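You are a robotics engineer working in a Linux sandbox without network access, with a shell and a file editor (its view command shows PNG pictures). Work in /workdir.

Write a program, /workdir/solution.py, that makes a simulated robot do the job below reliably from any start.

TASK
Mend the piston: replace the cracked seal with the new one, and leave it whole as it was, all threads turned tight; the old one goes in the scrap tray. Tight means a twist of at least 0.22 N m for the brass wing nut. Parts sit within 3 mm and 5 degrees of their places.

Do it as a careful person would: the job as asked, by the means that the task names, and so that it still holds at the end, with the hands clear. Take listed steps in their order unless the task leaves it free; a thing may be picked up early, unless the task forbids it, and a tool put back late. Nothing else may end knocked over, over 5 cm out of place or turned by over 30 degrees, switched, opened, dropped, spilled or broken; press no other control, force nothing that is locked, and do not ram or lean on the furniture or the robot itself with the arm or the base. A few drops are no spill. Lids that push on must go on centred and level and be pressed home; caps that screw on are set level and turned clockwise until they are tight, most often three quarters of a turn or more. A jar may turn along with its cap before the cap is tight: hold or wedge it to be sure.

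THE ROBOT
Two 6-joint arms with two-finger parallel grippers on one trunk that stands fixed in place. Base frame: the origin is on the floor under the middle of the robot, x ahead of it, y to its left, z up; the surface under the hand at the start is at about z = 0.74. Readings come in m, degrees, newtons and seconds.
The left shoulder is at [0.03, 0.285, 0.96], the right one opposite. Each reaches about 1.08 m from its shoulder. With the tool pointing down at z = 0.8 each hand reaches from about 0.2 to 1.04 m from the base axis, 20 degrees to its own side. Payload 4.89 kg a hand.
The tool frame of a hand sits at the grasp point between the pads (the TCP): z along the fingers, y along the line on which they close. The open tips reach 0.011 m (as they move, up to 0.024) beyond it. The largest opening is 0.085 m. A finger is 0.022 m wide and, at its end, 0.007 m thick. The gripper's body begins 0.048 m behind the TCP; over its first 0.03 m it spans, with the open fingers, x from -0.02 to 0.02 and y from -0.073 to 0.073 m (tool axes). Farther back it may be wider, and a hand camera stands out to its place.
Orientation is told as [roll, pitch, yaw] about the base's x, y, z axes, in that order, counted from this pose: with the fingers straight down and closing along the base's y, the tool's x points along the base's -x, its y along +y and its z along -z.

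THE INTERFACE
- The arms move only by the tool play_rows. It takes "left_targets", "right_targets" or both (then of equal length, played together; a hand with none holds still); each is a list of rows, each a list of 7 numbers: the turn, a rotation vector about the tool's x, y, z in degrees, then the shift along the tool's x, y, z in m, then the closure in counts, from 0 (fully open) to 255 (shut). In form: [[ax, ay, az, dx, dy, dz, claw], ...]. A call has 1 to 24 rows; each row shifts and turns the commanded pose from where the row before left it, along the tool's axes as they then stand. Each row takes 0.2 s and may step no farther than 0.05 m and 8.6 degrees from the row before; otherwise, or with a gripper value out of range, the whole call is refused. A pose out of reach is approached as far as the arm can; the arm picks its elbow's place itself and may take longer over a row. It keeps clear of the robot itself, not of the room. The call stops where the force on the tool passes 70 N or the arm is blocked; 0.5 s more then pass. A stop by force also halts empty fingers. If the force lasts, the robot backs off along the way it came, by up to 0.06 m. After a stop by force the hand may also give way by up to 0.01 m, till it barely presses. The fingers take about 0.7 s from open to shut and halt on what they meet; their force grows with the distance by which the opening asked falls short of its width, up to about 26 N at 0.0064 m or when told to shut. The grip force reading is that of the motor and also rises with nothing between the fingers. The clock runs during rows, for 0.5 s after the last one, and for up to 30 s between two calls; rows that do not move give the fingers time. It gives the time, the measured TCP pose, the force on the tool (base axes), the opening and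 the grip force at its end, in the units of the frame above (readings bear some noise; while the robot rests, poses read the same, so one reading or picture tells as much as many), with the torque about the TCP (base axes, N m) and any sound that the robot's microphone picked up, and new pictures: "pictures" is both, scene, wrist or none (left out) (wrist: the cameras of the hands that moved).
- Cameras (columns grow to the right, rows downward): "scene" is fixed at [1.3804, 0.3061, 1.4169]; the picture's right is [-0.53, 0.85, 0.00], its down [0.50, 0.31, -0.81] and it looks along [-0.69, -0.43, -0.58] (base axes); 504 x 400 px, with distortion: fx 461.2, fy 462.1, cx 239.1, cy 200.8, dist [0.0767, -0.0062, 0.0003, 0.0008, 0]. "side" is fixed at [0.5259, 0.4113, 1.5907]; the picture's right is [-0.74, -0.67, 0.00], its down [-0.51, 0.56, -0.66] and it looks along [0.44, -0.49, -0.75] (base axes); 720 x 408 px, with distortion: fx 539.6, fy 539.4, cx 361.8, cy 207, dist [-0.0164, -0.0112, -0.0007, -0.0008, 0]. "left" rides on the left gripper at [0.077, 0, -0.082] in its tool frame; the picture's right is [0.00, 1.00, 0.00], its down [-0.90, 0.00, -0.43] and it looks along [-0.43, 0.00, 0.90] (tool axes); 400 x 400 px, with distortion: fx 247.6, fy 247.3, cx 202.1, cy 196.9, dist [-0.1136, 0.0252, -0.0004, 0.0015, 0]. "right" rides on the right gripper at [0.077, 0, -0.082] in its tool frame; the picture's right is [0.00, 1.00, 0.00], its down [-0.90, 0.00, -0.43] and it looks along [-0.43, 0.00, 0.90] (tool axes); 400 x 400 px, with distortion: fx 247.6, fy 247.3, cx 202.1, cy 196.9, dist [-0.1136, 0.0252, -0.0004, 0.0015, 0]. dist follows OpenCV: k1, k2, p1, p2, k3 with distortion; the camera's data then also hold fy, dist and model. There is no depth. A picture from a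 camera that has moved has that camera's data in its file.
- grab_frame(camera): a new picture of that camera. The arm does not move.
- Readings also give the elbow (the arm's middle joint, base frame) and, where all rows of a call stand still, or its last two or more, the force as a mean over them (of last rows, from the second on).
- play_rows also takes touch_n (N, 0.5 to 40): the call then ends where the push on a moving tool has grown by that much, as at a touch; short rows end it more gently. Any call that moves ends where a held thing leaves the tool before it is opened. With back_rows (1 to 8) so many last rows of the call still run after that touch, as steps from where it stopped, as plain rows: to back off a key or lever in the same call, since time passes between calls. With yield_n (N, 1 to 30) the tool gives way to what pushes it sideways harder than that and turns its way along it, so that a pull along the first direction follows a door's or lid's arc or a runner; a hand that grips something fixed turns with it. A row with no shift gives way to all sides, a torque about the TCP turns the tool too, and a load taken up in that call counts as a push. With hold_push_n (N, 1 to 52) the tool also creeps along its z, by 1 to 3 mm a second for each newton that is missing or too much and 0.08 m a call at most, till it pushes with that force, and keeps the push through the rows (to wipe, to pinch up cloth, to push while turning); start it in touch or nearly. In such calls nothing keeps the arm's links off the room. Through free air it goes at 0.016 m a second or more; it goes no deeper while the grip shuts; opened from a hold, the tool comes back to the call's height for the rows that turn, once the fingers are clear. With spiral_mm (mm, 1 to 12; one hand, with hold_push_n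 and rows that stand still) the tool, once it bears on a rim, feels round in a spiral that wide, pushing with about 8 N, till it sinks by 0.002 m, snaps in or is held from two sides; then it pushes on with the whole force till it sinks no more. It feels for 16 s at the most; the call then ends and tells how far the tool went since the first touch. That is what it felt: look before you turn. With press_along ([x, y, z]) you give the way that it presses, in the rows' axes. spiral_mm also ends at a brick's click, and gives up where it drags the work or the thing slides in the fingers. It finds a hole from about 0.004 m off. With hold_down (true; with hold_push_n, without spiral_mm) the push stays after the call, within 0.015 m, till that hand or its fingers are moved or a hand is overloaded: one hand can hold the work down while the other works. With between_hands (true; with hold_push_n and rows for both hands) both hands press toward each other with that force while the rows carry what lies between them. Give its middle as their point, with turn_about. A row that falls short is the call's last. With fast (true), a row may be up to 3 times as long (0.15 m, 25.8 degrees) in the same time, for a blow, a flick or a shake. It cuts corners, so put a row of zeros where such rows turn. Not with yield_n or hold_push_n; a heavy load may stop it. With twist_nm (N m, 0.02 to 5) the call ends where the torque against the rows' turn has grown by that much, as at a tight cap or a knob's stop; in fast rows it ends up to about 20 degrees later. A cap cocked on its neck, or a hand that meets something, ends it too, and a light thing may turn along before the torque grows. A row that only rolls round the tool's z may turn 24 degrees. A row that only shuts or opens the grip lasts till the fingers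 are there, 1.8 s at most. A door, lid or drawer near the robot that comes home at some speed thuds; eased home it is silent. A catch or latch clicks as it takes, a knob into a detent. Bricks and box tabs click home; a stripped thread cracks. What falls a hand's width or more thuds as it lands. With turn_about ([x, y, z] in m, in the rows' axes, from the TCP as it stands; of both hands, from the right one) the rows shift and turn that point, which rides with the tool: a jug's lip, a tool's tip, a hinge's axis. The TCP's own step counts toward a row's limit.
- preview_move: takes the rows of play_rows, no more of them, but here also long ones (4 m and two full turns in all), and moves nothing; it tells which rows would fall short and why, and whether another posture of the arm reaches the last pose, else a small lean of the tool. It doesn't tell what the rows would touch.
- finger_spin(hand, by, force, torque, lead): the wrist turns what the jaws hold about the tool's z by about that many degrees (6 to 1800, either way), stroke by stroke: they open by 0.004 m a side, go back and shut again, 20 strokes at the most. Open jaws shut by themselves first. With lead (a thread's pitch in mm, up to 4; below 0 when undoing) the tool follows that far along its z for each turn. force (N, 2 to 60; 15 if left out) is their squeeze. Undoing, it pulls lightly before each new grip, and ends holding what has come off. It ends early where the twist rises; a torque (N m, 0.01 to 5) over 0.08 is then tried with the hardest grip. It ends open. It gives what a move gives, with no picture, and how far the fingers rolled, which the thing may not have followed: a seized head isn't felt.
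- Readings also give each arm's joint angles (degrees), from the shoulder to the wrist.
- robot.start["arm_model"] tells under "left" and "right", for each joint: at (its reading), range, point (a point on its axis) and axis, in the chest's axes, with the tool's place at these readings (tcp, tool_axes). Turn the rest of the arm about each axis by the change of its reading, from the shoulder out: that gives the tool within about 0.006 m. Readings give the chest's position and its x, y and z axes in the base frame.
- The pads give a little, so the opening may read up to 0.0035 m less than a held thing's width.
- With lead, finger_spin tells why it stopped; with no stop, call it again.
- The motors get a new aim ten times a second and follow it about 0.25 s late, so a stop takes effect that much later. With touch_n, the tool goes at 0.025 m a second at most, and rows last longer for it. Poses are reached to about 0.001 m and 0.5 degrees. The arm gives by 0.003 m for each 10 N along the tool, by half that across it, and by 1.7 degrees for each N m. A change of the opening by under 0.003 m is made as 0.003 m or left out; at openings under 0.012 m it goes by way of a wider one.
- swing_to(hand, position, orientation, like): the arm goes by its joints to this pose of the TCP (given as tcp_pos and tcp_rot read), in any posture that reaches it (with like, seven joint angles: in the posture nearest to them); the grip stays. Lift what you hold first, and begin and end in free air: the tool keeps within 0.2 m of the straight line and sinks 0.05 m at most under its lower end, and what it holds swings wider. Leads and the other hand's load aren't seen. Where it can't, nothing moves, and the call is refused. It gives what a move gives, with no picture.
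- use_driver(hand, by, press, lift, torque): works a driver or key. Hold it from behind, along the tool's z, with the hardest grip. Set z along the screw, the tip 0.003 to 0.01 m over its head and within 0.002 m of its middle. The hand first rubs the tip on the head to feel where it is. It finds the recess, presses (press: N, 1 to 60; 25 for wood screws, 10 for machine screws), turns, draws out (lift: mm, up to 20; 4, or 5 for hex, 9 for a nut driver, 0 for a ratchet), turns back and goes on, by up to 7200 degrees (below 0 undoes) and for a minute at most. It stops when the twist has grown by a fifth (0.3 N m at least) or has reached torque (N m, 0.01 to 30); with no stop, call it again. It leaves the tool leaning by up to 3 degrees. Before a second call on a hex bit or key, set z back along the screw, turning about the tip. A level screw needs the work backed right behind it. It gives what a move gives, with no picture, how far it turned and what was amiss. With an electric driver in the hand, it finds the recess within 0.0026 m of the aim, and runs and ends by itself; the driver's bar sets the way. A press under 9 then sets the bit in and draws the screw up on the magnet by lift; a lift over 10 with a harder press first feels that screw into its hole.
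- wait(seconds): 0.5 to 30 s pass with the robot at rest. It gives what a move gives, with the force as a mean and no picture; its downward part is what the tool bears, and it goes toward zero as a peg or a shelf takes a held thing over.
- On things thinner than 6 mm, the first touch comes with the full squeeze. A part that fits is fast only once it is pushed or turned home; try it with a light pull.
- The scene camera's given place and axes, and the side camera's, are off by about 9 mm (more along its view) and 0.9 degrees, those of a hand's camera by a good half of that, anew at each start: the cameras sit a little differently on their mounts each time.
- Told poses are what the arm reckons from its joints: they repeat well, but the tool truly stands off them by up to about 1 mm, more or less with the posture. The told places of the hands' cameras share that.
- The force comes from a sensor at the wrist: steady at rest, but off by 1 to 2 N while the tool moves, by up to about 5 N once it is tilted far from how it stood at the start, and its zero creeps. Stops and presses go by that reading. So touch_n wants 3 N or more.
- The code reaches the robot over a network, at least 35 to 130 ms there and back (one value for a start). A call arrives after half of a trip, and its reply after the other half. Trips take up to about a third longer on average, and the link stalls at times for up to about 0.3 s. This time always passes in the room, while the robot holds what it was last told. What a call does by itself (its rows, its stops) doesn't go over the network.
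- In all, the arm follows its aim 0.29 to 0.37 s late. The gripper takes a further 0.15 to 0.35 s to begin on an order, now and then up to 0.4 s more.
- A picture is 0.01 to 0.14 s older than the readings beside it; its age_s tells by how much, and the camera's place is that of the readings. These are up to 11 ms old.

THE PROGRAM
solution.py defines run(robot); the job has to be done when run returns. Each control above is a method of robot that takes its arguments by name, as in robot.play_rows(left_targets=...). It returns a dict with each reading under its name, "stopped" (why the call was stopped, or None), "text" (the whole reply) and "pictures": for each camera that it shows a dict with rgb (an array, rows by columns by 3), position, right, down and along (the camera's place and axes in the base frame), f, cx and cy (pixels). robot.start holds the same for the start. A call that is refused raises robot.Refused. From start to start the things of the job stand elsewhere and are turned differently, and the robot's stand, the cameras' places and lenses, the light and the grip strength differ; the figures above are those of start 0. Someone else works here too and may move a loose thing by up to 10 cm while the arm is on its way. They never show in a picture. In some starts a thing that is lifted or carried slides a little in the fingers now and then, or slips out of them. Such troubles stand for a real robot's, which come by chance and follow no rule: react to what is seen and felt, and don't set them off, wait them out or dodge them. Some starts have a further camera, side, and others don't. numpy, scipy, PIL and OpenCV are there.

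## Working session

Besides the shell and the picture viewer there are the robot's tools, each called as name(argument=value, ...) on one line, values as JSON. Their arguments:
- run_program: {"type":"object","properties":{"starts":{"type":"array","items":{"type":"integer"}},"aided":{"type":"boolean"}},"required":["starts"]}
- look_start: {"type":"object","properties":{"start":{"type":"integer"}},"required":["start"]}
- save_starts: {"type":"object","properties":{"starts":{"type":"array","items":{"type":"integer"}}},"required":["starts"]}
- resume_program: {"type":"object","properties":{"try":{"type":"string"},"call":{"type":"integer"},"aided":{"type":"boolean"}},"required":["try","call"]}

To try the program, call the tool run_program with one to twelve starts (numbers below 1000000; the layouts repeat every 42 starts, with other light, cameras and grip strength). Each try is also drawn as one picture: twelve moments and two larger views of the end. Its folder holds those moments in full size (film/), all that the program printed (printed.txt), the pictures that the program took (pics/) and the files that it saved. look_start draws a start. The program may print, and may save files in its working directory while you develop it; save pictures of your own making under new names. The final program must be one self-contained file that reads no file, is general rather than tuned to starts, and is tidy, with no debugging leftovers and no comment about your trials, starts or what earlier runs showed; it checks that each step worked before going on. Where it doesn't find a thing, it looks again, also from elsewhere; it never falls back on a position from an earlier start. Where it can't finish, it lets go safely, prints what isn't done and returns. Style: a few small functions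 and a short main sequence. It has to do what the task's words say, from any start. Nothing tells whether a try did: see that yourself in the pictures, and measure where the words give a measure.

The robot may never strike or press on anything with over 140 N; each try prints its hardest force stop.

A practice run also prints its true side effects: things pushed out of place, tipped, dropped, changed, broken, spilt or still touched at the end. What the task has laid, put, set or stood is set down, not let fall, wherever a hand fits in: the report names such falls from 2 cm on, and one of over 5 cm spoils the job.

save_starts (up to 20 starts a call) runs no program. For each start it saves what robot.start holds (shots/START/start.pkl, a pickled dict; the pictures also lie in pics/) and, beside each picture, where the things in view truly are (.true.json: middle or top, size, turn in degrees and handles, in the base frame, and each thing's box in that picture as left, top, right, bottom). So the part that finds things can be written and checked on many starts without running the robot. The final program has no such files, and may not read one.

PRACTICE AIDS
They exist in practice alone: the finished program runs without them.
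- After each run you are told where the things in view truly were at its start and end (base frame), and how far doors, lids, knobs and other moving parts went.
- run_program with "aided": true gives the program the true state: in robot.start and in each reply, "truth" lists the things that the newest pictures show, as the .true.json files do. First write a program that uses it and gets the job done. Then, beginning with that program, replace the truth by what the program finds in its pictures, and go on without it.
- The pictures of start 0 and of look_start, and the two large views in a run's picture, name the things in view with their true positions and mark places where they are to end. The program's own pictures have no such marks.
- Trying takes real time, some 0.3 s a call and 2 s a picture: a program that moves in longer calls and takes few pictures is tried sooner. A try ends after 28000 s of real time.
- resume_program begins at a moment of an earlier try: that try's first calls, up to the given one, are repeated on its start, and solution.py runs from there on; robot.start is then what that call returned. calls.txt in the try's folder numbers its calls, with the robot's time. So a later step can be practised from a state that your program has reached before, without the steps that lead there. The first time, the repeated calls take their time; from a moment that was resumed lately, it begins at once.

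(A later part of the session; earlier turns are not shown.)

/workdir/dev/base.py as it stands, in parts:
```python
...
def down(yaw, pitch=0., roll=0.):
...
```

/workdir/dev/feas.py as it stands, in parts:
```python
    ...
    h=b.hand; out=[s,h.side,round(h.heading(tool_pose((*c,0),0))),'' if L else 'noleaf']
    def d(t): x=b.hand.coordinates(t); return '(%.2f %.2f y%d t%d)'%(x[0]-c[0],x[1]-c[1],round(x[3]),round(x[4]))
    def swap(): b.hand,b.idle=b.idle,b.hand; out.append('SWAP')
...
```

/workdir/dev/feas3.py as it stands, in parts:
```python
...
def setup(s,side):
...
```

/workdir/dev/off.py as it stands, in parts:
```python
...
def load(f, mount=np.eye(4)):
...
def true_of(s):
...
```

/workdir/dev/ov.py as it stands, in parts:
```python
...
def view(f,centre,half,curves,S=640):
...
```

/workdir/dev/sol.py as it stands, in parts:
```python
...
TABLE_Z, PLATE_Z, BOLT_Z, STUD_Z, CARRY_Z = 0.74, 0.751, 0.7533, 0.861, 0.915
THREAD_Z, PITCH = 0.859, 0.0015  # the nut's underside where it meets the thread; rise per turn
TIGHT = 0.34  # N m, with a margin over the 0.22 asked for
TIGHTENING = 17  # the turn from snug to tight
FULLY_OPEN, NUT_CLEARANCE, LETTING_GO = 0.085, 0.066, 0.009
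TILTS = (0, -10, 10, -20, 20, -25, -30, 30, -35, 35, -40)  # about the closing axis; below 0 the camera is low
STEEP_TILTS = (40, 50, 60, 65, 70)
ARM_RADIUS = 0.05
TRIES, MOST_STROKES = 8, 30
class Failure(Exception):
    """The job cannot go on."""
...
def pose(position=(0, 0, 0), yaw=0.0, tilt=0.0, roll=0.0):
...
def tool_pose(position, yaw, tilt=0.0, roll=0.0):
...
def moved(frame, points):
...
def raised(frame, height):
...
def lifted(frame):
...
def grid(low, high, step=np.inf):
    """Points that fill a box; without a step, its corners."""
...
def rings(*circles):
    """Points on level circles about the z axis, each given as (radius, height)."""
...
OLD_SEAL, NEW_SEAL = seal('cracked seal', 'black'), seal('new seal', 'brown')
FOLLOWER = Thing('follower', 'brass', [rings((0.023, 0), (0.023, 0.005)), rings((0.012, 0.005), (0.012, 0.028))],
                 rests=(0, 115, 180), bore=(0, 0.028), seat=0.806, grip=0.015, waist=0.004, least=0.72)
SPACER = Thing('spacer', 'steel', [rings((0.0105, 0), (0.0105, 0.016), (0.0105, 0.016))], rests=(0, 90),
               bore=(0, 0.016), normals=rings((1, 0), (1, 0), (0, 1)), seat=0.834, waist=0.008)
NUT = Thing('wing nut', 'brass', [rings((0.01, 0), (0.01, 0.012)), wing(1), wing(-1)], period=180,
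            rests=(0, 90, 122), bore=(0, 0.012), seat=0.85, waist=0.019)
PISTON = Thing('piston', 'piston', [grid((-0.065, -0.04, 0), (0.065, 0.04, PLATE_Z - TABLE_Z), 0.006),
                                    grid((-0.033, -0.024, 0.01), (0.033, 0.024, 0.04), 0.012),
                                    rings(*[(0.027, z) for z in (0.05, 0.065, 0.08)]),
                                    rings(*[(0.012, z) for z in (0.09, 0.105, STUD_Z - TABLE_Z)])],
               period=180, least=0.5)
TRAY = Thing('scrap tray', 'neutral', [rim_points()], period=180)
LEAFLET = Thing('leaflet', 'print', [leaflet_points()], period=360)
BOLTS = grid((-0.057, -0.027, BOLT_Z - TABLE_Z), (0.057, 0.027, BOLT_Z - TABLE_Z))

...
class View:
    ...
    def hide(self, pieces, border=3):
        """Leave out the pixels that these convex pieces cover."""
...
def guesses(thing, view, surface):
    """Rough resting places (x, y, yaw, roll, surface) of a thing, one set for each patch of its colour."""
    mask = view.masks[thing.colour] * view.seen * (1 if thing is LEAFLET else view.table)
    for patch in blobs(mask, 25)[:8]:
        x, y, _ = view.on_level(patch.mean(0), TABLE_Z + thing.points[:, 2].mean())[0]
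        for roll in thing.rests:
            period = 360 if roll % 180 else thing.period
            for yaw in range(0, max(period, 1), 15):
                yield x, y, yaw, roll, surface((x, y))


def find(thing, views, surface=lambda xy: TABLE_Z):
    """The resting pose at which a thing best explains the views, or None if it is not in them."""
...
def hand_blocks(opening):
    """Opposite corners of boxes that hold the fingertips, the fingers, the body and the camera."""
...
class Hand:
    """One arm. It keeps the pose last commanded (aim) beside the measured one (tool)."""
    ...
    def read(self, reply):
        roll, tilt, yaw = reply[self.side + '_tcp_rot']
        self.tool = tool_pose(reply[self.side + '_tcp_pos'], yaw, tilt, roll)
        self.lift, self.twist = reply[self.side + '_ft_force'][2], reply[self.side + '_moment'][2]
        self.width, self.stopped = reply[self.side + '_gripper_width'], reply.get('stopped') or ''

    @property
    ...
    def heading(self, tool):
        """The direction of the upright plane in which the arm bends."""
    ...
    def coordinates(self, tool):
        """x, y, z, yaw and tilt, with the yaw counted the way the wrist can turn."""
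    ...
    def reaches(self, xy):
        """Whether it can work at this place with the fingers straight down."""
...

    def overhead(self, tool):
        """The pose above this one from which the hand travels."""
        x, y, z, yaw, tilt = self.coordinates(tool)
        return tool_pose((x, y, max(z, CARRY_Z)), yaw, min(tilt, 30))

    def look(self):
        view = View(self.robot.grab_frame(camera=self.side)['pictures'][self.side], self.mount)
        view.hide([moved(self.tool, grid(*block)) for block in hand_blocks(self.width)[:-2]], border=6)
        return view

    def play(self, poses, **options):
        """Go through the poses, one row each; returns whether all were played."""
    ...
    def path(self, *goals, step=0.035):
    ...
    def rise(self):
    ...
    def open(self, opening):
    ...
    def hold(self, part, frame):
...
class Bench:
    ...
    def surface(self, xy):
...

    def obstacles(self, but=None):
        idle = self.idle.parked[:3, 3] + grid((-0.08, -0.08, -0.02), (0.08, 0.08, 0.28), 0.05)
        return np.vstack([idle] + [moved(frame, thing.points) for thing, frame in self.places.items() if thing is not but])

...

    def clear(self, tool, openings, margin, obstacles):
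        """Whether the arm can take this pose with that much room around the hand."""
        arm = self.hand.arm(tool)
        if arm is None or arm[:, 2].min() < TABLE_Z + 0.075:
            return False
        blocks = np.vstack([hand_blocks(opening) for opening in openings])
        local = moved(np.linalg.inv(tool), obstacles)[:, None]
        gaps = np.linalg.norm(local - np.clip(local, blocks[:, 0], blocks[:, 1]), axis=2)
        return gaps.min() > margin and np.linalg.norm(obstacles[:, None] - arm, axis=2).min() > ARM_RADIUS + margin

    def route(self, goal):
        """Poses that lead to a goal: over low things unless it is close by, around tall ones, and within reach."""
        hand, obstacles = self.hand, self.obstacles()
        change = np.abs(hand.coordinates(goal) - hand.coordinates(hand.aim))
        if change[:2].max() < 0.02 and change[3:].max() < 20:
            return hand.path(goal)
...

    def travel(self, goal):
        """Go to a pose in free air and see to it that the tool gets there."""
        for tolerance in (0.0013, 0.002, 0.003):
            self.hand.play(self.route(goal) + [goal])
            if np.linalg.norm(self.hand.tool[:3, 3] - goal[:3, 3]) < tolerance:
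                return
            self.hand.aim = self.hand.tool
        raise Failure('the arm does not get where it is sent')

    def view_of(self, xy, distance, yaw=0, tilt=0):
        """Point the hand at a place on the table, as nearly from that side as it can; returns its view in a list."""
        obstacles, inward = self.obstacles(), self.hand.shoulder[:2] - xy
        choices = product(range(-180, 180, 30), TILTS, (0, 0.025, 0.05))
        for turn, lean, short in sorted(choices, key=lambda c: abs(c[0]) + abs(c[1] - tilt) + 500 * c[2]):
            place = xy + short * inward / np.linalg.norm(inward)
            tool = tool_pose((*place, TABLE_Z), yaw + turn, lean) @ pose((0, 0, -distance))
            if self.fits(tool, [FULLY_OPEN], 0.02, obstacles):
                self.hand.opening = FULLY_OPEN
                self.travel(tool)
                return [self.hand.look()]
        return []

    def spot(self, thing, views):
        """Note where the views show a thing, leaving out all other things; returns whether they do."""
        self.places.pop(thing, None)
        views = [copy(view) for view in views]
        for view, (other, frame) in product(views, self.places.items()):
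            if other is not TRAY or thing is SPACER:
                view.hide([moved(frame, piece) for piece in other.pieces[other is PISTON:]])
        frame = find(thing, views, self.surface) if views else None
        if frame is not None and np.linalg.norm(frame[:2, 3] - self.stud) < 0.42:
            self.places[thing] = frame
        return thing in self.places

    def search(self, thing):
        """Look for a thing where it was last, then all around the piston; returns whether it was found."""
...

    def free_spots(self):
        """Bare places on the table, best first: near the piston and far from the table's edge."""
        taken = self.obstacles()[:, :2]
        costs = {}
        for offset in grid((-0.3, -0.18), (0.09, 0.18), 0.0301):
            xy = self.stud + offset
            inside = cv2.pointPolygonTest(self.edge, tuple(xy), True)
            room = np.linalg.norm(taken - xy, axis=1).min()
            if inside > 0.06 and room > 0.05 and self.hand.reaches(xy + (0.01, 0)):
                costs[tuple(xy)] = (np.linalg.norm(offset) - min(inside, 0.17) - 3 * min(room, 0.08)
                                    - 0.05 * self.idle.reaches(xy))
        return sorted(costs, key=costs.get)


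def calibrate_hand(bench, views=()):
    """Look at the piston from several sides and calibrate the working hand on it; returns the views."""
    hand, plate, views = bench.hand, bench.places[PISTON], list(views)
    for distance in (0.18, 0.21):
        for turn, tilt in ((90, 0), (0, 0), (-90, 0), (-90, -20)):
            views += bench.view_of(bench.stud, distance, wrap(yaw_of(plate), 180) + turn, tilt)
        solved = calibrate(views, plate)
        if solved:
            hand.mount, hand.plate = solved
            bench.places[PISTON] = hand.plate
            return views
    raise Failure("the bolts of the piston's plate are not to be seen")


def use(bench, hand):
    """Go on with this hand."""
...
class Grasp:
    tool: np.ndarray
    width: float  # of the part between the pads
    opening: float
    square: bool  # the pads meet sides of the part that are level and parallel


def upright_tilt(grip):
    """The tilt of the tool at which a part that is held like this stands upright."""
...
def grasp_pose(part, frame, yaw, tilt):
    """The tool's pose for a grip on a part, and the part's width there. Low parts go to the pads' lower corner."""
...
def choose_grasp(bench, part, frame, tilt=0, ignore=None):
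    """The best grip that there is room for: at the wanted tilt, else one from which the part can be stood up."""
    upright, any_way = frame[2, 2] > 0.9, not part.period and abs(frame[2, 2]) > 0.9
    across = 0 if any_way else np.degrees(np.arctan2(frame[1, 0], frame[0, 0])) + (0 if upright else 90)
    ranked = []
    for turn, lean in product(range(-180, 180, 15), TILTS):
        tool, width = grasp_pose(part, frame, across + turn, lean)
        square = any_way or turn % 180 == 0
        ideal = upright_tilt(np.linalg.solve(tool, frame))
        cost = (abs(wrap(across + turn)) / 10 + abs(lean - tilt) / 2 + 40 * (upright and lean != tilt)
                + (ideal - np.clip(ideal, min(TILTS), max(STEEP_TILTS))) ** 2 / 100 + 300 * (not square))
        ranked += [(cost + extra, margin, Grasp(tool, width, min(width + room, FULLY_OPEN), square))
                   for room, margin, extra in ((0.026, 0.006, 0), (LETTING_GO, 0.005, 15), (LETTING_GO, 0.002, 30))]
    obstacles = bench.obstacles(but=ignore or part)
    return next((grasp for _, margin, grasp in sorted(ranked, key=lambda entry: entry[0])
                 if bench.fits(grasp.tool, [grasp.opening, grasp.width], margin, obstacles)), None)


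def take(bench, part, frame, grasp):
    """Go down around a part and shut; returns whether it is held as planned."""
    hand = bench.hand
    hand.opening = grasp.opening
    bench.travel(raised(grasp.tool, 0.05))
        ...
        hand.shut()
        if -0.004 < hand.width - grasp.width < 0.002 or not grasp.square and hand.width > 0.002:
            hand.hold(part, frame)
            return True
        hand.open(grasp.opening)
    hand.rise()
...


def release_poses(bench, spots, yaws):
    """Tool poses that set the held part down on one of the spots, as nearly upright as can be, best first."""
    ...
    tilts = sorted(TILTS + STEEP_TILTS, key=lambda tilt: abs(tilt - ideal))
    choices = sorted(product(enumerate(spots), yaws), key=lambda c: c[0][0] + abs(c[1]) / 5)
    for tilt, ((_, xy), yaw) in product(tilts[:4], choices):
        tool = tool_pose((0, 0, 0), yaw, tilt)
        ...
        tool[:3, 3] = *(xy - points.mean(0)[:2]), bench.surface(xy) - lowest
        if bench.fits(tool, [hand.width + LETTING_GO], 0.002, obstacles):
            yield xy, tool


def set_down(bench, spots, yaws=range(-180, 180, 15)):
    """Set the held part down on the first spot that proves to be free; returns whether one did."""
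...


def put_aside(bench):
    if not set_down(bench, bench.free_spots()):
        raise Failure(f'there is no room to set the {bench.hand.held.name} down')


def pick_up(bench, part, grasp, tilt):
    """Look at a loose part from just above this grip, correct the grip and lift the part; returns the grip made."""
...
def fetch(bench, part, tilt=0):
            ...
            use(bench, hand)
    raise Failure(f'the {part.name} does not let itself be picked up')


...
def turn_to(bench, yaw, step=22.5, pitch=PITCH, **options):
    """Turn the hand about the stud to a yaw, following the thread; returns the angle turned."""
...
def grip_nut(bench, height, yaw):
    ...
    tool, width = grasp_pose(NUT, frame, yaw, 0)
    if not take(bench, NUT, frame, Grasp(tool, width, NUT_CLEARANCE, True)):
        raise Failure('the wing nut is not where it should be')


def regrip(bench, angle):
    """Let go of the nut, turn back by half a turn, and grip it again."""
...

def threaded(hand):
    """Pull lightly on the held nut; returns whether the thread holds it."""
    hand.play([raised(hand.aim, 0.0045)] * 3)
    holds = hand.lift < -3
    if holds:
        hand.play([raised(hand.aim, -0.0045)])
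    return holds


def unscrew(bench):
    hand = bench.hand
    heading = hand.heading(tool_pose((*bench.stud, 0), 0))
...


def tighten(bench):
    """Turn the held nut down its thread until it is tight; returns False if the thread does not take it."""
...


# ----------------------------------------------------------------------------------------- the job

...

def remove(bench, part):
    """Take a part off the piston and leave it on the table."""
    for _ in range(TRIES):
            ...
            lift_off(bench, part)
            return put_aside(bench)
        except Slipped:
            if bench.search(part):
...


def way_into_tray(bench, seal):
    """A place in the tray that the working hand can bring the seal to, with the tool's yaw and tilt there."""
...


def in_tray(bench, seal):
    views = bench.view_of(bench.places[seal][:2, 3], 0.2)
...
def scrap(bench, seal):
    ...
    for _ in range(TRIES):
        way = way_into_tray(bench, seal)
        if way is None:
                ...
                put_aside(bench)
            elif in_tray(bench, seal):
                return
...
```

```bash
cd /workdir; for s in 3 13 26; do echo == $s; grep -B13 "<< tighten" runs/013_start$s/log.txt | cut -c1-140; done; awk '$1+0>330 && $1+0<362' runs/013_start3/log.txt | cut -c1-170;  awk '$1+0>385 && $1+0<420' runs/013_start32/log.txt | cut -c1-170; grep WINGS runs/013_*/log.txt | cut -c1-70
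```

```text
== 3
 584.1 c281        play r 1  [830.0 -60.2 874.3] [0.3 -0.1] e [0.0 -0.1 0.0] F [0.5 0.2 0.1] Mz 0.20 w 19.6 q4 45 
 585.0 c282        play r 1  [830.0 -60.2 874.3] [-2.9 -0.1] e [0.0 -0.1 0.0] F [0.4 -0.3 -0.7] Mz 0.15 w 19.6 q4 45 
 585.9 c283        play r 1  [830.1 -60.2 874.3] [-6.0 -0.1] e [0.1 -0.1 0.0] F [0.2 -0.8 -0.2] Mz 0.10 w 19.6 q4 45 
 586.8 c284        play r 1  [830.1 -60.2 874.3] [-9.1 -0.1] e [0.1 -0.1 0.0] F [0.0 -0.8 -0.1] Mz 0.11 w 19.2 q4 45 
 587.7 c285        play r 1  [830.1 -60.2 874.3] [-12.2 -0.1] e [0.1 -0.1 0.0] F [-0.1 -0.2 -0.2] Mz 0.05 w 19.2 q4 45 
 588.7 c286        play r 1  [830.1 -60.2 874.3] [-15.2 -0.1] e [0.1 -0.1 0.0] F [-0.6 0.5 -0.6] Mz 0.01 w 18.8 q4 45 
 589.6 c287        play r 1  [830.1 -60.2 874.3] [-17.9 -0.1] e [0.1 -0.1 0.0] F [-0.5 -0.5 -0.3] Mz 0.04 w 18.4 q4 45 
 590.5 c288        play r 1  [830.1 -60.2 874.3] [-20.9 -0.1] e [0.1 -0.1 0.0] F [0.7 -0.9 -0.1] Mz 0.21 w 18.4 q4 45 
 591.4 c289        play r 1  [830.1 -60.3 874.3] [-23.6 -0.1] e [0.1 -0.2 0.0] F [-0.6 -0.5 -0.5] Mz 0.23 w 18.4 q4 45 
 592.3 c290        play r 1  [830.1 -60.3 874.3] [-26.5 0.1] e [0.1 -0.2 0.0] F [0.3 -0.6 0.8] Mz 0.31 w 18.4 q4 45 
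 593.3 c291        play r 1  [830.1 -60.3 874.2] [-29.7 0.1] e [0.1 -0.2 -0.1] F [0.0 -0.6 -0.6] Mz 0.37 w 18.4 q4 45 
 594.8 c292        play r 1  [830.1 -60.3 874.4] [-30.0 0.1] e [0.1 -0.2 0.1] F [0.0 -0.2 0.0] Mz 0.01 w 66.0 q4 45 
 596.1 c293        play r 3  [830.0 -60.3 914.8] [-30.0 -0.0] e [0.0 -0.2 -0.2] F [-0.5 0.0 -0.2] Mz -0.01 w 66.0 q4 41 
 596.1 c293        << tighten True
== 13
 503.6 c253        play l 1  [779.8 -60.8 875.4] [0.0 0.0] e [0.2 -0.1 0.0] F [-0.9 -0.3 0.0] Mz 0.21 w 19.6 q4 39 
 504.5 c254        play l 1  [779.9 -60.8 875.4] [-3.1 0.0] e [0.3 -0.1 0.0] F [-0.5 -0.2 -0.7] Mz 0.15 w 19.6 q4 39 
 505.4 c255        play l 1  [779.9 -60.8 875.4] [-6.3 0.0] e [0.3 -0.1 0.0] F [-0.6 -0.6 -0.2] Mz 0.11 w 19.6 q4 39 
 506.3 c256        play l 1  [779.9 -60.9 875.4] [-9.4 0.0] e [0.3 -0.2 0.0] F [-0.6 0.0 0.1] Mz 0.09 w 19.6 q4 39 
 507.2 c257        play l 1  [779.9 -60.9 875.4] [-12.6 -0.1] e [0.3 -0.2 0.0] F [-0.2 -0.3 -0.3] Mz 0.04 w 19.2 q4 39 
 508.2 c258        play l 1  [780.2 -61.0 875.5] [-15.4 -0.1] e [0.6 -0.3 0.1] F [-0.6 0.0 -0.2] Mz 0.02 w 19.2 q4 38 
 509.1 c259        play l 1  [780.2 -61.1 875.4] [-18.6 -0.1] e [0.6 -0.4 0.0] F [-0.7 -0.1 -0.2] Mz -0.04 w 18.8 q4 38 
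 510.1 c260        play l 1  [780.2 -61.1 875.5] [-21.4 -0.1] e [0.6 -0.4 0.1] F [-0.1 -0.4 -0.4] Mz -0.03 w 18.8 q4 38 
 510.9 c261        play l 1  [779.8 -61.0 875.5] [-24.3 -0.1] e [0.2 -0.3 0.1] F [-1.3 -0.9 -0.2] Mz 0.16 w 18.4 q4 39 
 511.9 c262        play l 1  [779.8 -61.0 875.5] [-26.8 -0.1] e [0.2 -0.3 0.1] F [-0.6 -0.8 -0.6] Mz 0.30 w 18.4 q4 39 
 512.8 c263        play l 1  [779.8 -61.0 875.4] [-29.8 -0.1] e [0.2 -0.3 0.0] F [-0.5 -0.5 -0.4] Mz 0.36 w 18.8 q4 39 
 514.5 c264        play l 1  [779.8 -61.0 875.4] [-30.4 -0.2] e [0.2 -0.3 0.0] F [-0.4 0.1 -0.6] Mz 0.00 w 66.0 q4 39 
 515.6 c265        play l 2  [779.6 -60.8 914.9] [-30.4 -0.2] e [0.0 -0.1 -0.1] F [-0.4 -0.3 -0.6] Mz -0.01 w 66.0 q4 35 
 515.6 c265        << tighten True
== 26
 500.3 c251        play l 1  [780.5 -60.3 874.3] [2.4 0.0] e [-0.4 0.1 0.0] F [-0.3 -0.5 -0.5] Mz 0.03 w 19.2 q4 38 
 501.3 c252        play l 1  [780.5 -60.4 874.3] [-0.4 0.0] e [-0.4 0.1 0.0] F [-0.9 -0.9 -0.6] Mz -0.01 w 18.8 q4 38 
 502.2 c253        play l 1  [780.5 -60.4 874.3] [-3.7 0.0] e [-0.4 0.2 0.0] F [0.4 -1.2 -0.7] Mz -0.05 w 18.8 q4 38 
 503.2 c254        play l 1  [780.6 -60.5 874.3] [-6.6 0.1] e [-0.3 0.2 0.0] F [0.5 -0.6 -0.5] Mz 0.12 w 18.4 q4 38 
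 504.2 c255        play l 1  [780.6 -60.5 874.3] [-9.5 0.1] e [-0.3 0.3 0.0] F [0.2 -0.5 -1.1] Mz 0.13 w 18.4 q4 38 
 505.2 c256        play l 1  [780.6 -60.6 874.3] [-12.5 0.1] e [-0.2 0.3 0.0] F [-0.1 -1.3 -0.9] Mz 0.16 w 18.4 q4 38 
 506.1 c257        play l 1  [780.6 -60.6 874.3] [-15.3 0.1] e [-0.2 0.4 0.0] F [-0.3 -1.2 -0.2] Mz 0.17 w 18.4 q4 38 
 507.1 c258        play l 1  [780.8 -60.8 874.2] [-18.2 0.1] e [0.0 0.3 -0.1] F [-0.2 -1.1 -0.3] Mz 0.20 w 18.4 q4 38 
 508.1 c259        play l 1  [780.6 -60.8 874.1] [-21.3 0.0] e [-0.1 0.4 -0.2] F [2.2 0.2 -0.9] Mz 0.25 w 18.4 q4 38 
 509.1 c260        play l 1  [780.6 -60.9 874.1] [-24.0 0.1] e [-0.1 0.4 -0.2] F [-0.9 2.3 -0.5] Mz 0.27 w 18.4 q4 38 
 510.0 c261        play l 1  [780.5 -60.9 874.1] [-27.1 0.1] e [-0.2 0.5 -0.2] F [1.2 2.6 -0.6] Mz 0.34 w 18.8 q4 38 
 511.6 c262        play l 1  [780.6 -61.4 874.0] [-27.4 0.1] e [-0.1 0.1 -0.3] F [-0.2 -0.1 -1.3] Mz 0.02 w 66.0 q4 38 
 513.0 c263        play l 3  [780.4 -61.3 915.2] [-27.4 0.1] e [-0.3 0.2 0.2] F [-0.4 -0.3 -1.5] Mz 0.00 w 66.0 q4 34 
 513.0 c263        << tighten True
 331.8 c169        play r 9  [651.2 -120.2 852.4] [0.1 -0.1] e [0.7 -0.5 -1.3] F [-0.3 -1.0 0.1] Mz 0.01 w 84.8 q4 93 
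 332.9 c170        play r 2  [649.8 -119.4 853.8] [0.1 -0.2] e [-0.7 0.3 0.1] F [-0.5 0.2 0.1] Mz 0.01 w 84.8 q4 93 
 332.9 c171        look 14
 332.9 c171        SPOT follower 0.91 [651.5 -120.1 754.0] tilt 0 yaw 0 ('err [1.5 -0.1 0.0]', 0, 180.0)
 332.9 c171        >> take follower
 334.3 c172          play r 2  [651.3 -119.6 829.2] [0.1 -0.1] e [-0.2 0.5 0.4] F [0.2 -0.7 0.2] Mz 0.03 w 49.6 q4 94 
 337.4 c173          play r 11 {'touch_n': 4} [651.3 -119.8 779.2] [0.1 -0.2] e [-0.2 0.3 0.4] F [-1.0 0.0 0.6] Mz 0.00 w 49.6 q4 95 
 339.3 c174          play r 1  [651.3 -119.8 779.2] [0.1 -0.2] e [-0.2 0.3 0.4] F [-0.8 0.0 0.4] Mz 0.01 w 0.0 q4 95 
 341.1 c175          play r 1  [651.3 -119.8 779.2] [0.1 -0.2] e [-0.2 0.3 0.4] F [-0.5 0.1 0.5] Mz 0.00 w 50.4 q4 95 
 343.2 c176          play r 7  [651.2 -120.0 915.8] [0.1 -0.2] e [-0.3 0.1 0.8] F [0.0 0.2 -0.6] Mz 0.00 w 50.4 q4 89 
 343.2 c176          << take False
 343.2 c176      >> pick_up follower
 344.6 c177        play r 3  [651.1 -119.9 854.1] [0.1 -0.1] e [-0.4 0.2 0.3] F [0.5 -0.8 -0.2] Mz 0.02 w 85.2 q4 93 
 344.6 c178        look 15
 344.6 c178        SPOT follower 0.94 [591.8 -93.7 754.0] tilt 0 yaw 0 ('err [-0.2 0.3 0.0]', 0, -170.0)
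 344.6 c178      >> pick_up follower
 347.0 c179        play r 7  [591.1 -93.7 853.4] [0.1 -0.1] e [-0.7 0.0 -0.4] F [0.3 -0.4 0.1] Mz 0.03 w 85.2 q4 100 
 347.0 c180        look 16
 347.0 c180        SPOT follower 0.91 [592.5 -94.0 754.0] tilt 0 yaw 0 ('err [0.5 -0.0 0.0]', 0, -170.0)
 347.0 c180        >> take follower
 349.1 c181          play r 2  [592.3 -93.1 829.1] [0.1 -0.2] e [-0.2 0.9 0.3] F [0.5 -0.3 0.4] Mz 0.02 w 50.4 q4 101 
 352.0 c182          play r 11 {'touch_n': 4} [592.3 -93.5 779.4] [0.1 -0.2] e [-0.2 0.5 0.6] F [0.1 -0.6 -0.5] Mz 0.01 w 50.4 q4 102 
 354.1 c183          play r 1  [592.3 -93.5 779.5] [0.1 -0.1] e [-0.2 0.5 0.7] F [0.4 -1.0 -0.6] Mz 0.03 w 23.6 q4 102 
 354.1 c183          << take True
 356.2 c184        play r 7  [592.0 -93.6 914.9] [0.1 -0.1] e [-0.5 0.4 -0.1] F [0.4 -0.5 -2.1] Mz -0.03 w 23.6 q4 96 
 356.2 c184    >> slide_on
 358.8 c185      play r 9  [829.8 -59.8 909.6] [0.1 -0.2] e [-0.1 0.2 1.1] F [-0.1 -0.6 -1.5] Mz 0.01 w 23.6 q4 42 
 385.1 c199        play l 2  [629.0 -110.4 840.4] [0.4 0.0] e [-0.2 0.3 -0.1] F [0.4 0.0 0.9] Mz -0.03 w 85.1 q4 68 
 385.1 c200        look 17
 385.1 c200        SPOT wing nut 0.71 [629.4 -111.2 752.2] tilt 0 yaw 0 ('err [0.4 -0.2 0.2]', 0, -180.0)
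 385.1 c200        >> take wing nut
 386.6 c201          play l 2  [629.3 -111.0 815.7] [-0.1 0.0] e [-0.1 0.2 -0.1] F [0.1 -0.3 0.9] Mz -0.03 w 46.5 q4 69 
 389.6 c202          play l 11 {'touch_n': 4} [629.1 -111.4 765.4] [-0.1 0.0] e [-0.3 -0.2 -0.4] F [0.0 0.0 1.0] Mz -0.02 w 46.5 q4 70 
 391.7 c203          play l 1  [629.1 -111.4 765.5] [-0.1 0.0] e [-0.3 -0.2 -0.3] F [0.1 -0.1 1.0] Mz -0.02 w 19.6 q4 70 
 391.7 c203          << take True
 394.1 c204        play l 8  [629.7 -111.2 914.3] [-0.1 0.1] e [0.3 0.0 -0.7] F [0.1 -0.2 -0.1] Mz -0.03 w 19.6 q4 63 
 394.1 c204    >> slide_on
 396.2 c205      play l 7  [779.6 -111.3 893.9] [17.1 0.4] e [0.2 -0.6 -0.6] F [0.2 -0.2 -0.1] Mz -0.03 w 19.6 q4 20 
 397.6 c206      play l 4 {'touch_n': 4} [779.5 -110.5 884.4] [17.1 0.4] e [0.2 0.2 3.9] F [0.1 0.2 -2.1] Mz -0.04 w 19.6 q4 22 stopped in row 4 (left hand): the force on
 397.6 c206      >> tighten
 398.7 c207        play l 1  [779.1 -110.9 885.7] [17.1 0.3] e [-0.2 -0.2 2.3] F [1.2 1.0 -0.3] Mz -0.01 w 19.6 q4 22 
 403.0 c208        play l 18 {'twist_nm': 0.12} [779.8 -110.1 884.3] [-117.9 -0.1] e [0.0 0.3 1.5] F [0.2 -0.1 0.2] Mz 0.02 w 19.6 q4 22 
 403.0 c208        >> threaded
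 404.4 c209          play l 3  [779.8 -110.1 884.3] [-117.9 -0.1] e [0.0 0.3 -3.0] F [-1.4 0.8 -12.7] Mz -0.03 w 19.6 q4 21 
 405.3 c210          play l 1  [779.8 -110.1 884.3] [-117.9 -0.1] e [0.0 0.3 1.5] F [-2.1 1.0 -6.0] Mz -0.04 w 19.6 q4 21 
 405.3 c210          << threaded True
 407.7 c211        play l 1  [779.8 -110.1 884.6] [-117.9 -0.1] e [0.0 0.3 1.8] F [0.1 0.1 0.8] Mz -0.01 w 66.5 q4 21 
 408.8 c212        play l 2  [779.2 -110.6 884.6] [-117.9 -0.1] e [-0.4 0.1 1.8] F [0.0 -0.1 0.6] Mz -0.02 w 66.5 q4 22 
 410.0 c213        play l 2  [780.0 -111.0 882.4] [-117.9 -0.1] e [0.4 -0.3 -0.4] F [0.3 -0.4 1.0] Mz -0.02 w 66.5 q4 21 
 412.4 c214        play l 8  [780.1 -110.8 882.7] [62.4 0.3] e [0.5 -0.2 -0.1] F [0.0 0.0 0.9] Mz -0.03 w 66.5 q4 23 
 414.2 c215        play l 1  [779.8 -110.5 882.8] [62.4 0.3] e [0.2 0.1 0.0] F [-2.3 1.3 1.0] Mz -0.04 w 19.6 q4 23 
runs/013_start0/log.txt:  18.9 c11    WINGS 0 edge [0.35 -0.58] [1.60 
runs/013_start1/log.txt:  17.8 c11    WINGS 0 edge [0.31 -0.53] [1.42 
runs/013_start13/log.txt:  18.1 c11    WINGS 0 edge [0.26 -0.54] [1.58
runs/013_start2/log.txt:  17.9 c11    WINGS 0 edge [0.29 -0.44] [1.47 
runs/013_start26/log.txt:  23.2 c13    WINGS 0 edge [0.35 -0.54] [1.55
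runs/013_start28/log.txt:  18.0 c11    WINGS 0 edge [0.37 -0.54] [1.55
runs/013_start3/log.txt:  18.6 c11    WINGS 0 edge [0.34 -0.54] [1.58 
runs/013_start32/log.txt:  17.1 c11    WINGS 0 edge [0.30 -0.59] [1.55
runs/013_start40/log.txt:  18.1 c11    WINGS 0 edge [0.30 -0.64] [1.55
runs/013_start7/log.txt:  18.1 c11    WINGS 0 edge [0.33 -0.56] [1.55 
```

```bash
cd /workdir; python3 - <<'EOF'
import sys; sys.path[:0]=['.','dev']
from off import true_of
T=true_of(0)
for k,v in T.items(): print(k,v)
EOF
cat dev/lk.py; cat mont.py | head -30; python3 - <<'EOF'
import pickle, cv2, numpy as np
ims=[pickle.load(open(f'/workdir/runs/013_start{s}/look{n:03d}.pkl','rb'))['pic']['rgb'] for s,n in ((7,6),(7,7),(28,14))]
im=np.hstack([cv2.resize(i[:260,70:330],None,fx=2,fy=2,interpolation=cv2.INTER_CUBIC) for i in ims]); cv2.imwrite('/workdir/v/tray.png',im[:,:,::-1])
EOF
```

```text
new seal {'name': 'new seal', 'centre': [0.693, -0.081, 0.749], 'size': [0.054, 0.054, 0.018], 'yaw': -89.0, 'tilt': 0, 'foot_top_z': [0.74, 0.758], 'box': [71, 191, 98, 216]}
brass follower {'name': 'brass follower', 'centre': [0.83, -0.11, 0.82], 'size': [0.046, 0.046, 0.028], 'yaw': 180.0, 'tilt': 0, 'foot_top_z': [0.806, 0.834], 'box': [64, 265, 75, 277]}
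steel spacer {'name': 'steel spacer', 'centre': [0.83, -0.11, 0.842], 'size': [0.021, 0.021, 0.016], 'yaw': 180.0, 'tilt': 0, 'foot_top_z': [0.834, 0.85]}
brass wing nut {'name': 'brass wing nut', 'centre': [0.83, -0.11, 0.862], 'size': [0.052, 0.02, 0.025], 'yaw': 180.0, 'tilt': 0, 'foot_top_z': [0.85, 0.875], 'box': [57, 277, 64, 287]}
cracked seal {'name': 'cracked seal', 'centre': [0.83, -0.11, 0.811], 'size': [0.054, 0.054, 0.018], 'yaw': 180.0, 'tilt': 0, 'foot_top_z': [0.802, 0.82], 'box': [60, 259, 81, 278]}
scrap {'name': 'scrap', 'top': [1.01, -0.09, 0.744], 'size': [0.124, 0.094], 'yaw': 180.0}
import sys; sys.path[:0]=['.','dev']
from off import *
def lk(run,n,mount=None):
    f=glob.glob(f'runs/{run}/look{n:03d}.pkl')[0][:-4]
    d=pickle.load(open(f+'.pkl','rb'))
    return load(f,d['mount'] if mount is None else mount)
def tl(v):
    L=v.truth['piston leaflet']; return pose((*L['centre'][:2],TABLE_Z),L['yaw']-180)
if __name__=='__main__':
    ims=[]
    for run,mn in (('012_start4',6),('012_start28',None)):
        V=[lk(run,n) for n in range(1,6)]; pl=find(PISTON,V[:1]); m,pl=calibrate(V,pl); L=tl(V[3])
        for v in (V[0],V[3],V[4]):
            ims+=[draw(v,[(LEAFLET,L)]),cv2.cvtColor((v.masks['print']*127+v.masks['steel']*127).astype(np.uint8),cv2.COLOR_GRAY2BGR)]; print(likeness(LEAFLET,L,[v]))
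    montage(ims,6,'v/off.png')
import sys, cv2, numpy as np
def montage(ims, cols, out):
    h=max(i.shape[0] for i in ims); w=max(i.shape[1] for i in ims)
    rows=(len(ims)+cols-1)//cols
    M=np.zeros((rows*h,cols*w,3),np.uint8)
    for k,i in enumerate(ims):
        M[(k//cols)*h:(k//cols)*h+i.shape[0],(k%cols)*w:(k%cols)*w+i.shape[1]]=i
    cv2.imwrite(out,M)
if __name__=='__main__':
    out=sys.argv[1]; cols=int(sys.argv[2]); sc=float(sys.argv[3])
    ims=[]
    for f in sys.argv[4:]:
        i=cv2.imread(f); i=cv2.resize(i,None,fx=sc,fy=sc,interpolation=cv2.INTER_CUBIC if sc>1 else cv2.INTER_AREA)
        cv2.putText(i,f[-28:],(2,12),0,0.4,(0,255,255),1); ims.append(i)
    montage(ims,cols,out)
```

View /workdir/v/tray.png

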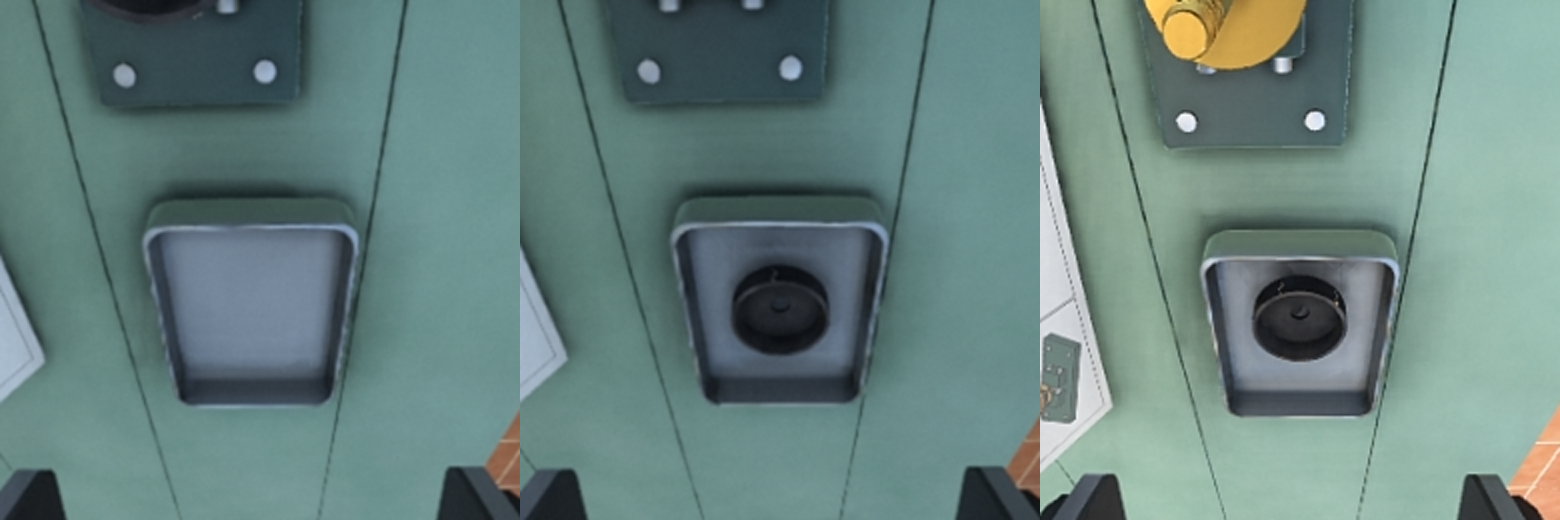

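```bash
cd /workdir; cp dev/sol.py dev/sol_v2.py; python3 - <<'EOF'
s=open('dev/sol.py').read()
def rep(a,b,n=1):
    global s
    assert s.count(a)>=1,a
    if n: assert s.count(a)==n,(a,s.count(a))
    s=s.replace(a,b)
def between(a,b,new):
    global s
    i=s.index(a); j=s.index(b,i); s=s[:i]+new+s[j:]
rep("-35, 35, -40)  # about the closing axis; below 0 the camera is low\nSTEEP_TILTS = (40, 50, 60, 65, 70)","-35, 35, -40, 40, 45, 50)  # below 0 the hand's camera is low\nSTEEP_TILTS = (60, 65, 70)")
rep("BOLTS = grid(","CROWN = rings((0.028, 0.105), (0.028, 0.146))  # the room that a part on the end of the stud takes up\nBOLTS = grid(")
rep('''        for roll in thing.rests:
            period = 360 if roll % 180 else thing.period
            for yaw in range(0, max(period, 1), 15):
                yield x, y, yaw, roll, surface((x, y))
''','''        for roll in thing.rests:
            period = 360 if roll % 180 else thing.period
            for yaw in range(0, max(period, 1), 15):
                front = moved(pose(yaw=yaw), (0, 1, 0))[:2]
                if thing is not LEAFLET or front @ (view.camera[:2, 3] - (x, y)) > 0:
                    yield x, y, yaw, roll, surface((x, y))
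''')
between('    def overhead(self, tool):','    def look(self):','''    def clear(self, tool, openings, margin, obstacles):
        """Whether the arm can take this pose with that much room around the hand."""
        arm = self.arm(tool)
        if arm is None or arm[:, 2].min() < TABLE_Z + 0.075:
            return False
        blocks = np.vstack([hand_blocks(opening) for opening in openings])
        local = moved(np.linalg.inv(tool), obstacles)[:, None]
        gaps = np.linalg.norm(local - np.clip(local, blocks[:, 0], blocks[:, 1]), axis=2)
        return gaps.min() > margin and np.linalg.norm(obstacles[:, None] - arm, axis=2).min() > ARM_RADIUS + margin

    def fits(self, tool, *room):
        """Whether the arm can take this pose and come to it from above."""
        return all(self.clear(frame, *room) for frame in (tool, (tool + lifted(tool)) / 2, lifted(tool)))

''')
between('    def obstacles(self, but=None):','    def travel(self, goal):','''    def obstacles(self, but=None, hand=None):
        """Points on all that is in the way of the working hand, or of the hand given."""
        other = self.hand if hand is self.idle else self.idle
        box = other.parked[:3, 3] + grid((-0.08, -0.08, -0.02), (0.08, 0.08, 0.28), 0.05)
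        return np.vstack([box] + [moved(frame, thing.points) for thing, frame in self.places.items() if thing is not but])

    def route(self, goal):
        """Poses that lead to a goal: over low things unless it is close by, around tall ones, and within reach."""
        hand, obstacles, routes = self.hand, self.obstacles(), []
        change = np.abs(hand.coordinates(goal) - hand.coordinates(hand.aim))
        if change[:2].max() < 0.02 and change[3:].max() < 20:
            return hand.path(goal)
        ends = lifted(hand.aim), lifted(goal)
        for pull, lift in sorted(product((0, 0.1, 0.2, 0.3), (0, 0.06, 0.14)), key=sum):
            detour = [pose((*pull * (hand.shoulder[:2] - end[:2, 3]), lift * (end[2, 3] < 1))) @ end for end in ends]
            poses = hand.path(ends[0], *detour, ends[1], goal)
            faults = sum(not hand.clear(tool, [hand.width, hand.opening], margin, obstacles)
                         for tool in poses if tool[2, 3] > CARRY_Z - 0.001 for margin in (0, 0.015))
            routes.append((faults, poses))
            if not faults:
                break
        return min(routes, key=lambda route: route[0])[1]

''')
rep("if self.fits(tool, [FULLY_OPEN], 0.02, obstacles):","if self.hand.fits(tool, [FULLY_OPEN], 0.02, obstacles):")
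rep("if bench.fits(grasp.tool,","if bench.hand.fits(grasp.tool,")
rep('''                view.hide([moved(frame, piece) for piece in other.pieces[other is PISTON:]])
''','''                view.hide([moved(frame, piece) for piece in (other.pieces[1:] + [CROWN] if other is PISTON else other.pieces)])
''')
between('    def free_spots(self):','def calibrate_hand','''    def free_spots(self, hand, shunned):
        """Bare places where that hand can work, best first: near the piston and far from the table's edge."""
        obstacles, costs = self.obstacles(hand=hand), {}
        taken = np.vstack([obstacles[:, :2], *shunned])
        for offset in grid((-0.3, -0.18), (0.09, 0.18), 0.0301):
            xy = self.stud + offset
            inside = cv2.pointPolygonTest(self.edge, tuple(xy), True)
            room = np.linalg.norm(taken - xy, axis=1).min()
            if inside > 0.06 and room > 0.05:
                cramped = not hand.fits(tool_pose((*xy, TABLE_Z + 0.025), 0), [FULLY_OPEN], 0.01, obstacles)
                costs[tuple(xy)] = (np.linalg.norm(offset) - min(inside, 0.17) - 3 * min(room, 0.08)
                                    + cramped + (not hand.reaches(xy + (0.01, 0))))
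        return sorted(costs, key=costs.get)


''')
rep('''        if -0.004 < hand.width - grasp.width < 0.002 or not grasp.square and hand.width > 0.002:
''','''        if -0.004 < hand.width - grasp.width < 0.002 or not grasp.exact and hand.width > 0.6 * grasp.width:
''')
rep("    square: bool  # the pads meet sides of the part that are level and parallel","    exact: bool = True  # the part is upright and the pads meet parallel sides of it")
rep("Grasp(tool, width, min(width + room, FULLY_OPEN), square))","Grasp(tool, width, min(width + room, FULLY_OPEN), square and upright))")
rep("Grasp(tool, width, NUT_CLEARANCE, True)","Grasp(tool, width, NUT_CLEARANCE)")
rep('''    for tilt, ((_, xy), yaw) in product(tilts[:4], choices):''','''    for tilt, margin, ((_, xy), yaw) in product(tilts[:4], (0.006, 0.002), choices):''')
rep("if bench.fits(tool, [hand.width + LETTING_GO], 0.002, obstacles):","if hand.fits(tool, [hand.width + LETTING_GO], margin, obstacles):")
rep('''def release_poses(bench, spots, yaws):''','''def release_poses(bench, spots):''')
rep("product(enumerate(spots), yaws)","product(enumerate(spots), YAWS)")
rep("def set_down(bench, spots, yaws=range(-180, 180, 15)):","def set_down(bench, spots):")
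rep("release_poses(bench, spots, yaws)","release_poses(bench, spots)")
rep("product(range(-180, 180, 15), TILTS)","product(YAWS, TILTS)")
rep("ARM_RADIUS = 0.05","YAWS = range(-180, 180, 15)\nARM_RADIUS = 0.05")
rep('''def put_aside(bench):
    if not set_down(bench, bench.free_spots()):''','''def put_aside(bench, hand=None, shunned=()):
    """Set the held part down where the main hand, or the one given, can pick it up again."""
    if not set_down(bench, bench.free_spots(hand or bench.main, shunned)):''')
between("    hand = bench.hand\n    for _ in range(2 * TRIES):","    raise Failure(f'the {part.name} does not let",'''    hand, shunned = bench.hand, []
    for _ in range(2 * TRIES):
        if part not in bench.places and not bench.search(part):
            raise Failure(f'the {part.name} is not to be seen')
        grasp = choose_grasp(bench, part, bench.places[part], tilt)
        if grasp is None and bench.hand is not hand:
            raise Failure(f'neither hand has room to grip the {part.name}')
        if grasp is None:
            use(bench, bench.idle)
        elif grasp := pick_up(bench, part, grasp, tilt):
            if bench.hand is hand and grasp.exact and abs(upright_tilt(hand.grip) - tilt) < 3:
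                return
            if grasp.exact:
                shunned.append(grasp.tool[:2, 3])
            put_aside(bench, hand, shunned)
            use(bench, hand)
''')
between("def threaded(hand):","def unscrew(bench):",'''def threaded(hand):
    """Pull lightly on the held nut; returns whether the thread holds it down."""
    aim, height = hand.aim, hand.tool[2, 3]
    hand.play([raised(aim, height - aim[2, 3] + 0.005)] * 3)
    holds = hand.tool[2, 3] < height + 0.0025
    if holds:
        hand.play([aim])
    return holds


''')
between("def tighten(bench):","# ----------------------------------------------------------------------------------------- the job",'''def pull_tight(bench):
    """Turn the snug nut on in small steps; returns the angle turned until it was tight, or 60 degrees."""
    turned = 0
    while turned < 60 and bench.hand.twist < TIGHT:
        turned += turn_to(bench, bench.hand.coordinates(bench.hand.aim)[3] - 3)
    return turned


def tighten(bench):
    """Turn the held nut down its thread until it is tight; returns False if the thread does not take it."""
    hand = bench.hand
    end = hand.heading(tool_pose((*bench.stud, 0), 0)) - 90
    hand.play([raised(hand.aim, -0.001)])
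    turned = turn_to(bench, end, step=7.5, twist_nm=SNUG)
    if not threaded(hand):
        return False
    for _ in range(MOST_STROKES):
        if hand.coordinates(hand.aim)[3] < end + 10:
            regrip(bench, 180)
        turned += turn_to(bench, end, step=7.5, twist_nm=SNUG)
        if hand.stopped or hand.twist > SNUG:
            turned += pull_tight(bench)
        if hand.twist >= TIGHT:
            break
    if hand.twist < TIGHT or turned < bench.thread - 400:
        raise Failure('the wing nut does not come tight on its seat')
    hand.open(NUT_CLEARANCE)
    hand.rise()
    return True


''')
rep("TIGHT = 0.34  # N m, with a margin over the 0.22 asked for","SNUG, TIGHT = 0.12, 0.34  # N m, the latter with a margin over the 0.22 asked for")
rep('''def remove(bench, part):
    """Take a part off the piston and leave it on the table."""''','''def remove(bench, part, hand=None):
    """Take a part off the piston and leave it on the table, for the main hand or the one given."""''')
rep("            return put_aside(bench)\n","            return put_aside(bench, hand)\n")
between("def way_into_tray(bench, seal):","def in_tray",'''def tray_spots(bench):
    """Places for a seal on the tray's floor, from its middle outward."""
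    offsets = sorted(grid((-0.027, -0.012, 0), (0.027, 0.012, 0), 0.014), key=np.linalg.norm)
    return [tuple(xy) for xy in moved(bench.places[TRAY], offsets)[:, :2]]


def tray_tilt(bench, seal):
    """The tilt of the tool at which the working hand has room to lay the seal in the tray, or None."""
    if not bench.search(TRAY):
        raise Failure('the scrap tray is not to be seen')
    obstacles = bench.obstacles(but=seal)
    for margin, tilt, xy, yaw in product((0.007, 0.004), TILTS, tray_spots(bench), YAWS):
        tool, width = grasp_pose(seal, pose((*xy, bench.surface(xy))), yaw, tilt)
        if bench.hand.fits(tool, [width + LETTING_GO], margin, obstacles):
            return tilt
    return None


''')
between("        way = way_into_tray(bench, seal)","            elif in_tray",'''        tilt = tray_tilt(bench, seal)
        if tilt is None:
            if seal not in bench.places:
                remove(bench, seal, bench.idle)
            use(bench, bench.idle)
            continue
        try:
            (fetch if seal in bench.places else lift_off)(bench, seal, tilt)
            if not set_down(bench, tray_spots(bench)):
                put_aside(bench)
''')
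rep('''        self.lift, self.twist = reply[self.side + '_ft_force'][2], reply[self.side + '_moment'][2]
        self.width, self.stopped = reply[self.side + '_gripper_width'], reply.get('stopped') or \'\'
''','''        self.width, self.twist = reply[self.side + '_gripper_width'], reply[self.side + '_moment'][2]
        self.stopped = reply.get('stopped') or \'\'
''')
open('dev/sol.py','w').write(s)
EOF
cat > dev/feas4.py <<'EOF'
from feas3 import *
np.set_printoptions(suppress=True,linewidth=200)
for s in (list(map(int,sys.argv[1:])) or range(42)):
    b,c,L=setup(s,'left'); t0=time.time(); out=[s,'' if L else 'noleaf']
    def travel(goal,name=''):
        h=b.hand; ps=b.route(goal); ob=b.obstacles()
        bad=[(h.arm(p) is None) for p in ps if p[2,3]>0.914 and p[0,3]>0.46 and not h.clear(p,[h.width,h.opening],0.003,ob)]
        if bad: out.append('!%s:%d/%d(reach %d)'%(name,len(bad),len(ps),sum(bad)))
        h.aim=h.tool=goal
    def d(t): x=b.hand.coordinates(t); return '(%.2f %.2f y%d t%d)'%(x[0]-c[0],x[1]-c[1],round(x[3]),round(x[4]))
    b.travel=lambda g: travel(g,'view'); Hand.look=lambda self: None
    b.search=lambda t: b.view_of(b.places[t][:2,3],0.2)
    b.idle.aim=b.idle.parked
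    b.hand.aim=tool_pose((0.76,0,1.07),0)
    def cal():
        for turn,tilt in ((90,0),(0,0),(-90,0),(-90,-20)): assert b.view_of(c,0.18,turn,tilt)
    def swap(): travel(b.hand.parked,'park'); b.hand,b.idle=b.idle,b.hand; out.append('SWAP'); cal()
    cal()
    if not b.hand.reaches(c): swap()
    h=b.hand
    def grab(g,p,fr):
        h=b.hand; h.opening=g.opening; travel(raised(g.tool,0.05),'take '+p.name); h.tool=g.tool; h.width=g.width; h.opening=0; h.hold(p,fr); h.aim=lifted(g.tool)
    def off(p,tilt=0):
        fr=pose((*c,p.seat)); g=choose_grasp(b,p,fr,tilt,ignore=PISTON); grab(g,p,fr); return g
    def aside(p,fh):
        h=b.hand; sp=b.free_spots(fh,()); xy,t=next(release_poses(b,sp)); travel(raised(t,0.035),'aside '+p.name); b.places[p]=t@h.grip; h.aim=lifted(t); out.append(d(t).replace(' y0 t0',''))
    for p in (NUT,SPACER,FOLLOWER): off(p); aside(p,h)
    w=tray_tilt(b,OLD_SEAL)
    if w is None:
        off(OLD_SEAL); aside(OLD_SEAL,b.idle); swap(); w=tray_tilt(b,OLD_SEAL); g=choose_grasp(b,OLD_SEAL,b.places[OLD_SEAL],w); grab(g,OLD_SEAL,b.places.pop(OLD_SEAL))
    else: g=off(OLD_SEAL,w)
    x=next(release_poses(b,tray_spots(b)),None); travel(raised(x[1],0.035),'tray'); b.hand.aim=lifted(x[1]); b.view_of(np.array(x[0]),0.2); out+=['grip',d(g.tool)[-9:],'tray',d(x[1])]
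    if b.hand is not h: swap()
    for p in (NEW_SEAL,FOLLOWER,SPACER,NUT):
        g=choose_grasp(b,p,b.places[p])
        if g is None: swap(); g=choose_grasp(b,p,b.places[p]); grab(g,p,b.places.pop(p)); aside(p,h); swap(); g=choose_grasp(b,p,b.places[p])
        x=h.coordinates(g.tool)
        if abs(x[3])+abs(x[4])>1: out+=['%s y%d t%d o%d'%(p.name,round(x[3]),round(x[4]),g.opening*1000)]
        grab(g,p,b.places.pop(p)); travel(tool_pose((*c,0.9),0),'stud')
    travel(h.parked,'park')
    print(*out,'%.1fs'%(time.time()-t0),flush=True)
EOF
python3 dev/feas4.py
```

```text
Traceback (most recent call last):
  File "/workdir/dev/feas4.py", line 30, in <module>
    off(OLD_SEAL); aside(OLD_SEAL,b.idle); swap(); w=tray_tilt(b,OLD_SEAL); g=choose_grasp(b,OLD_SEAL,b.places[OLD_SEAL],w); grab(g,OLD_SEAL,b.places.pop(OLD_SEAL))
                                                                              ~~~~~~~~~~~~^^^^^^^^^^^^^^^^^^^^^^^^^^^^^^^^^
  File "/workdir/dev/sol.py", line 686, in choose_grasp
    cost = (abs(wrap(across + turn)) / 10 + abs(lean - tilt) / 2 + 40 * (upright and lean != tilt)
                                                ~~~~~^~~~~~
TypeError: unsupported operand type(s) for -: 'int' and 'NoneType'
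```

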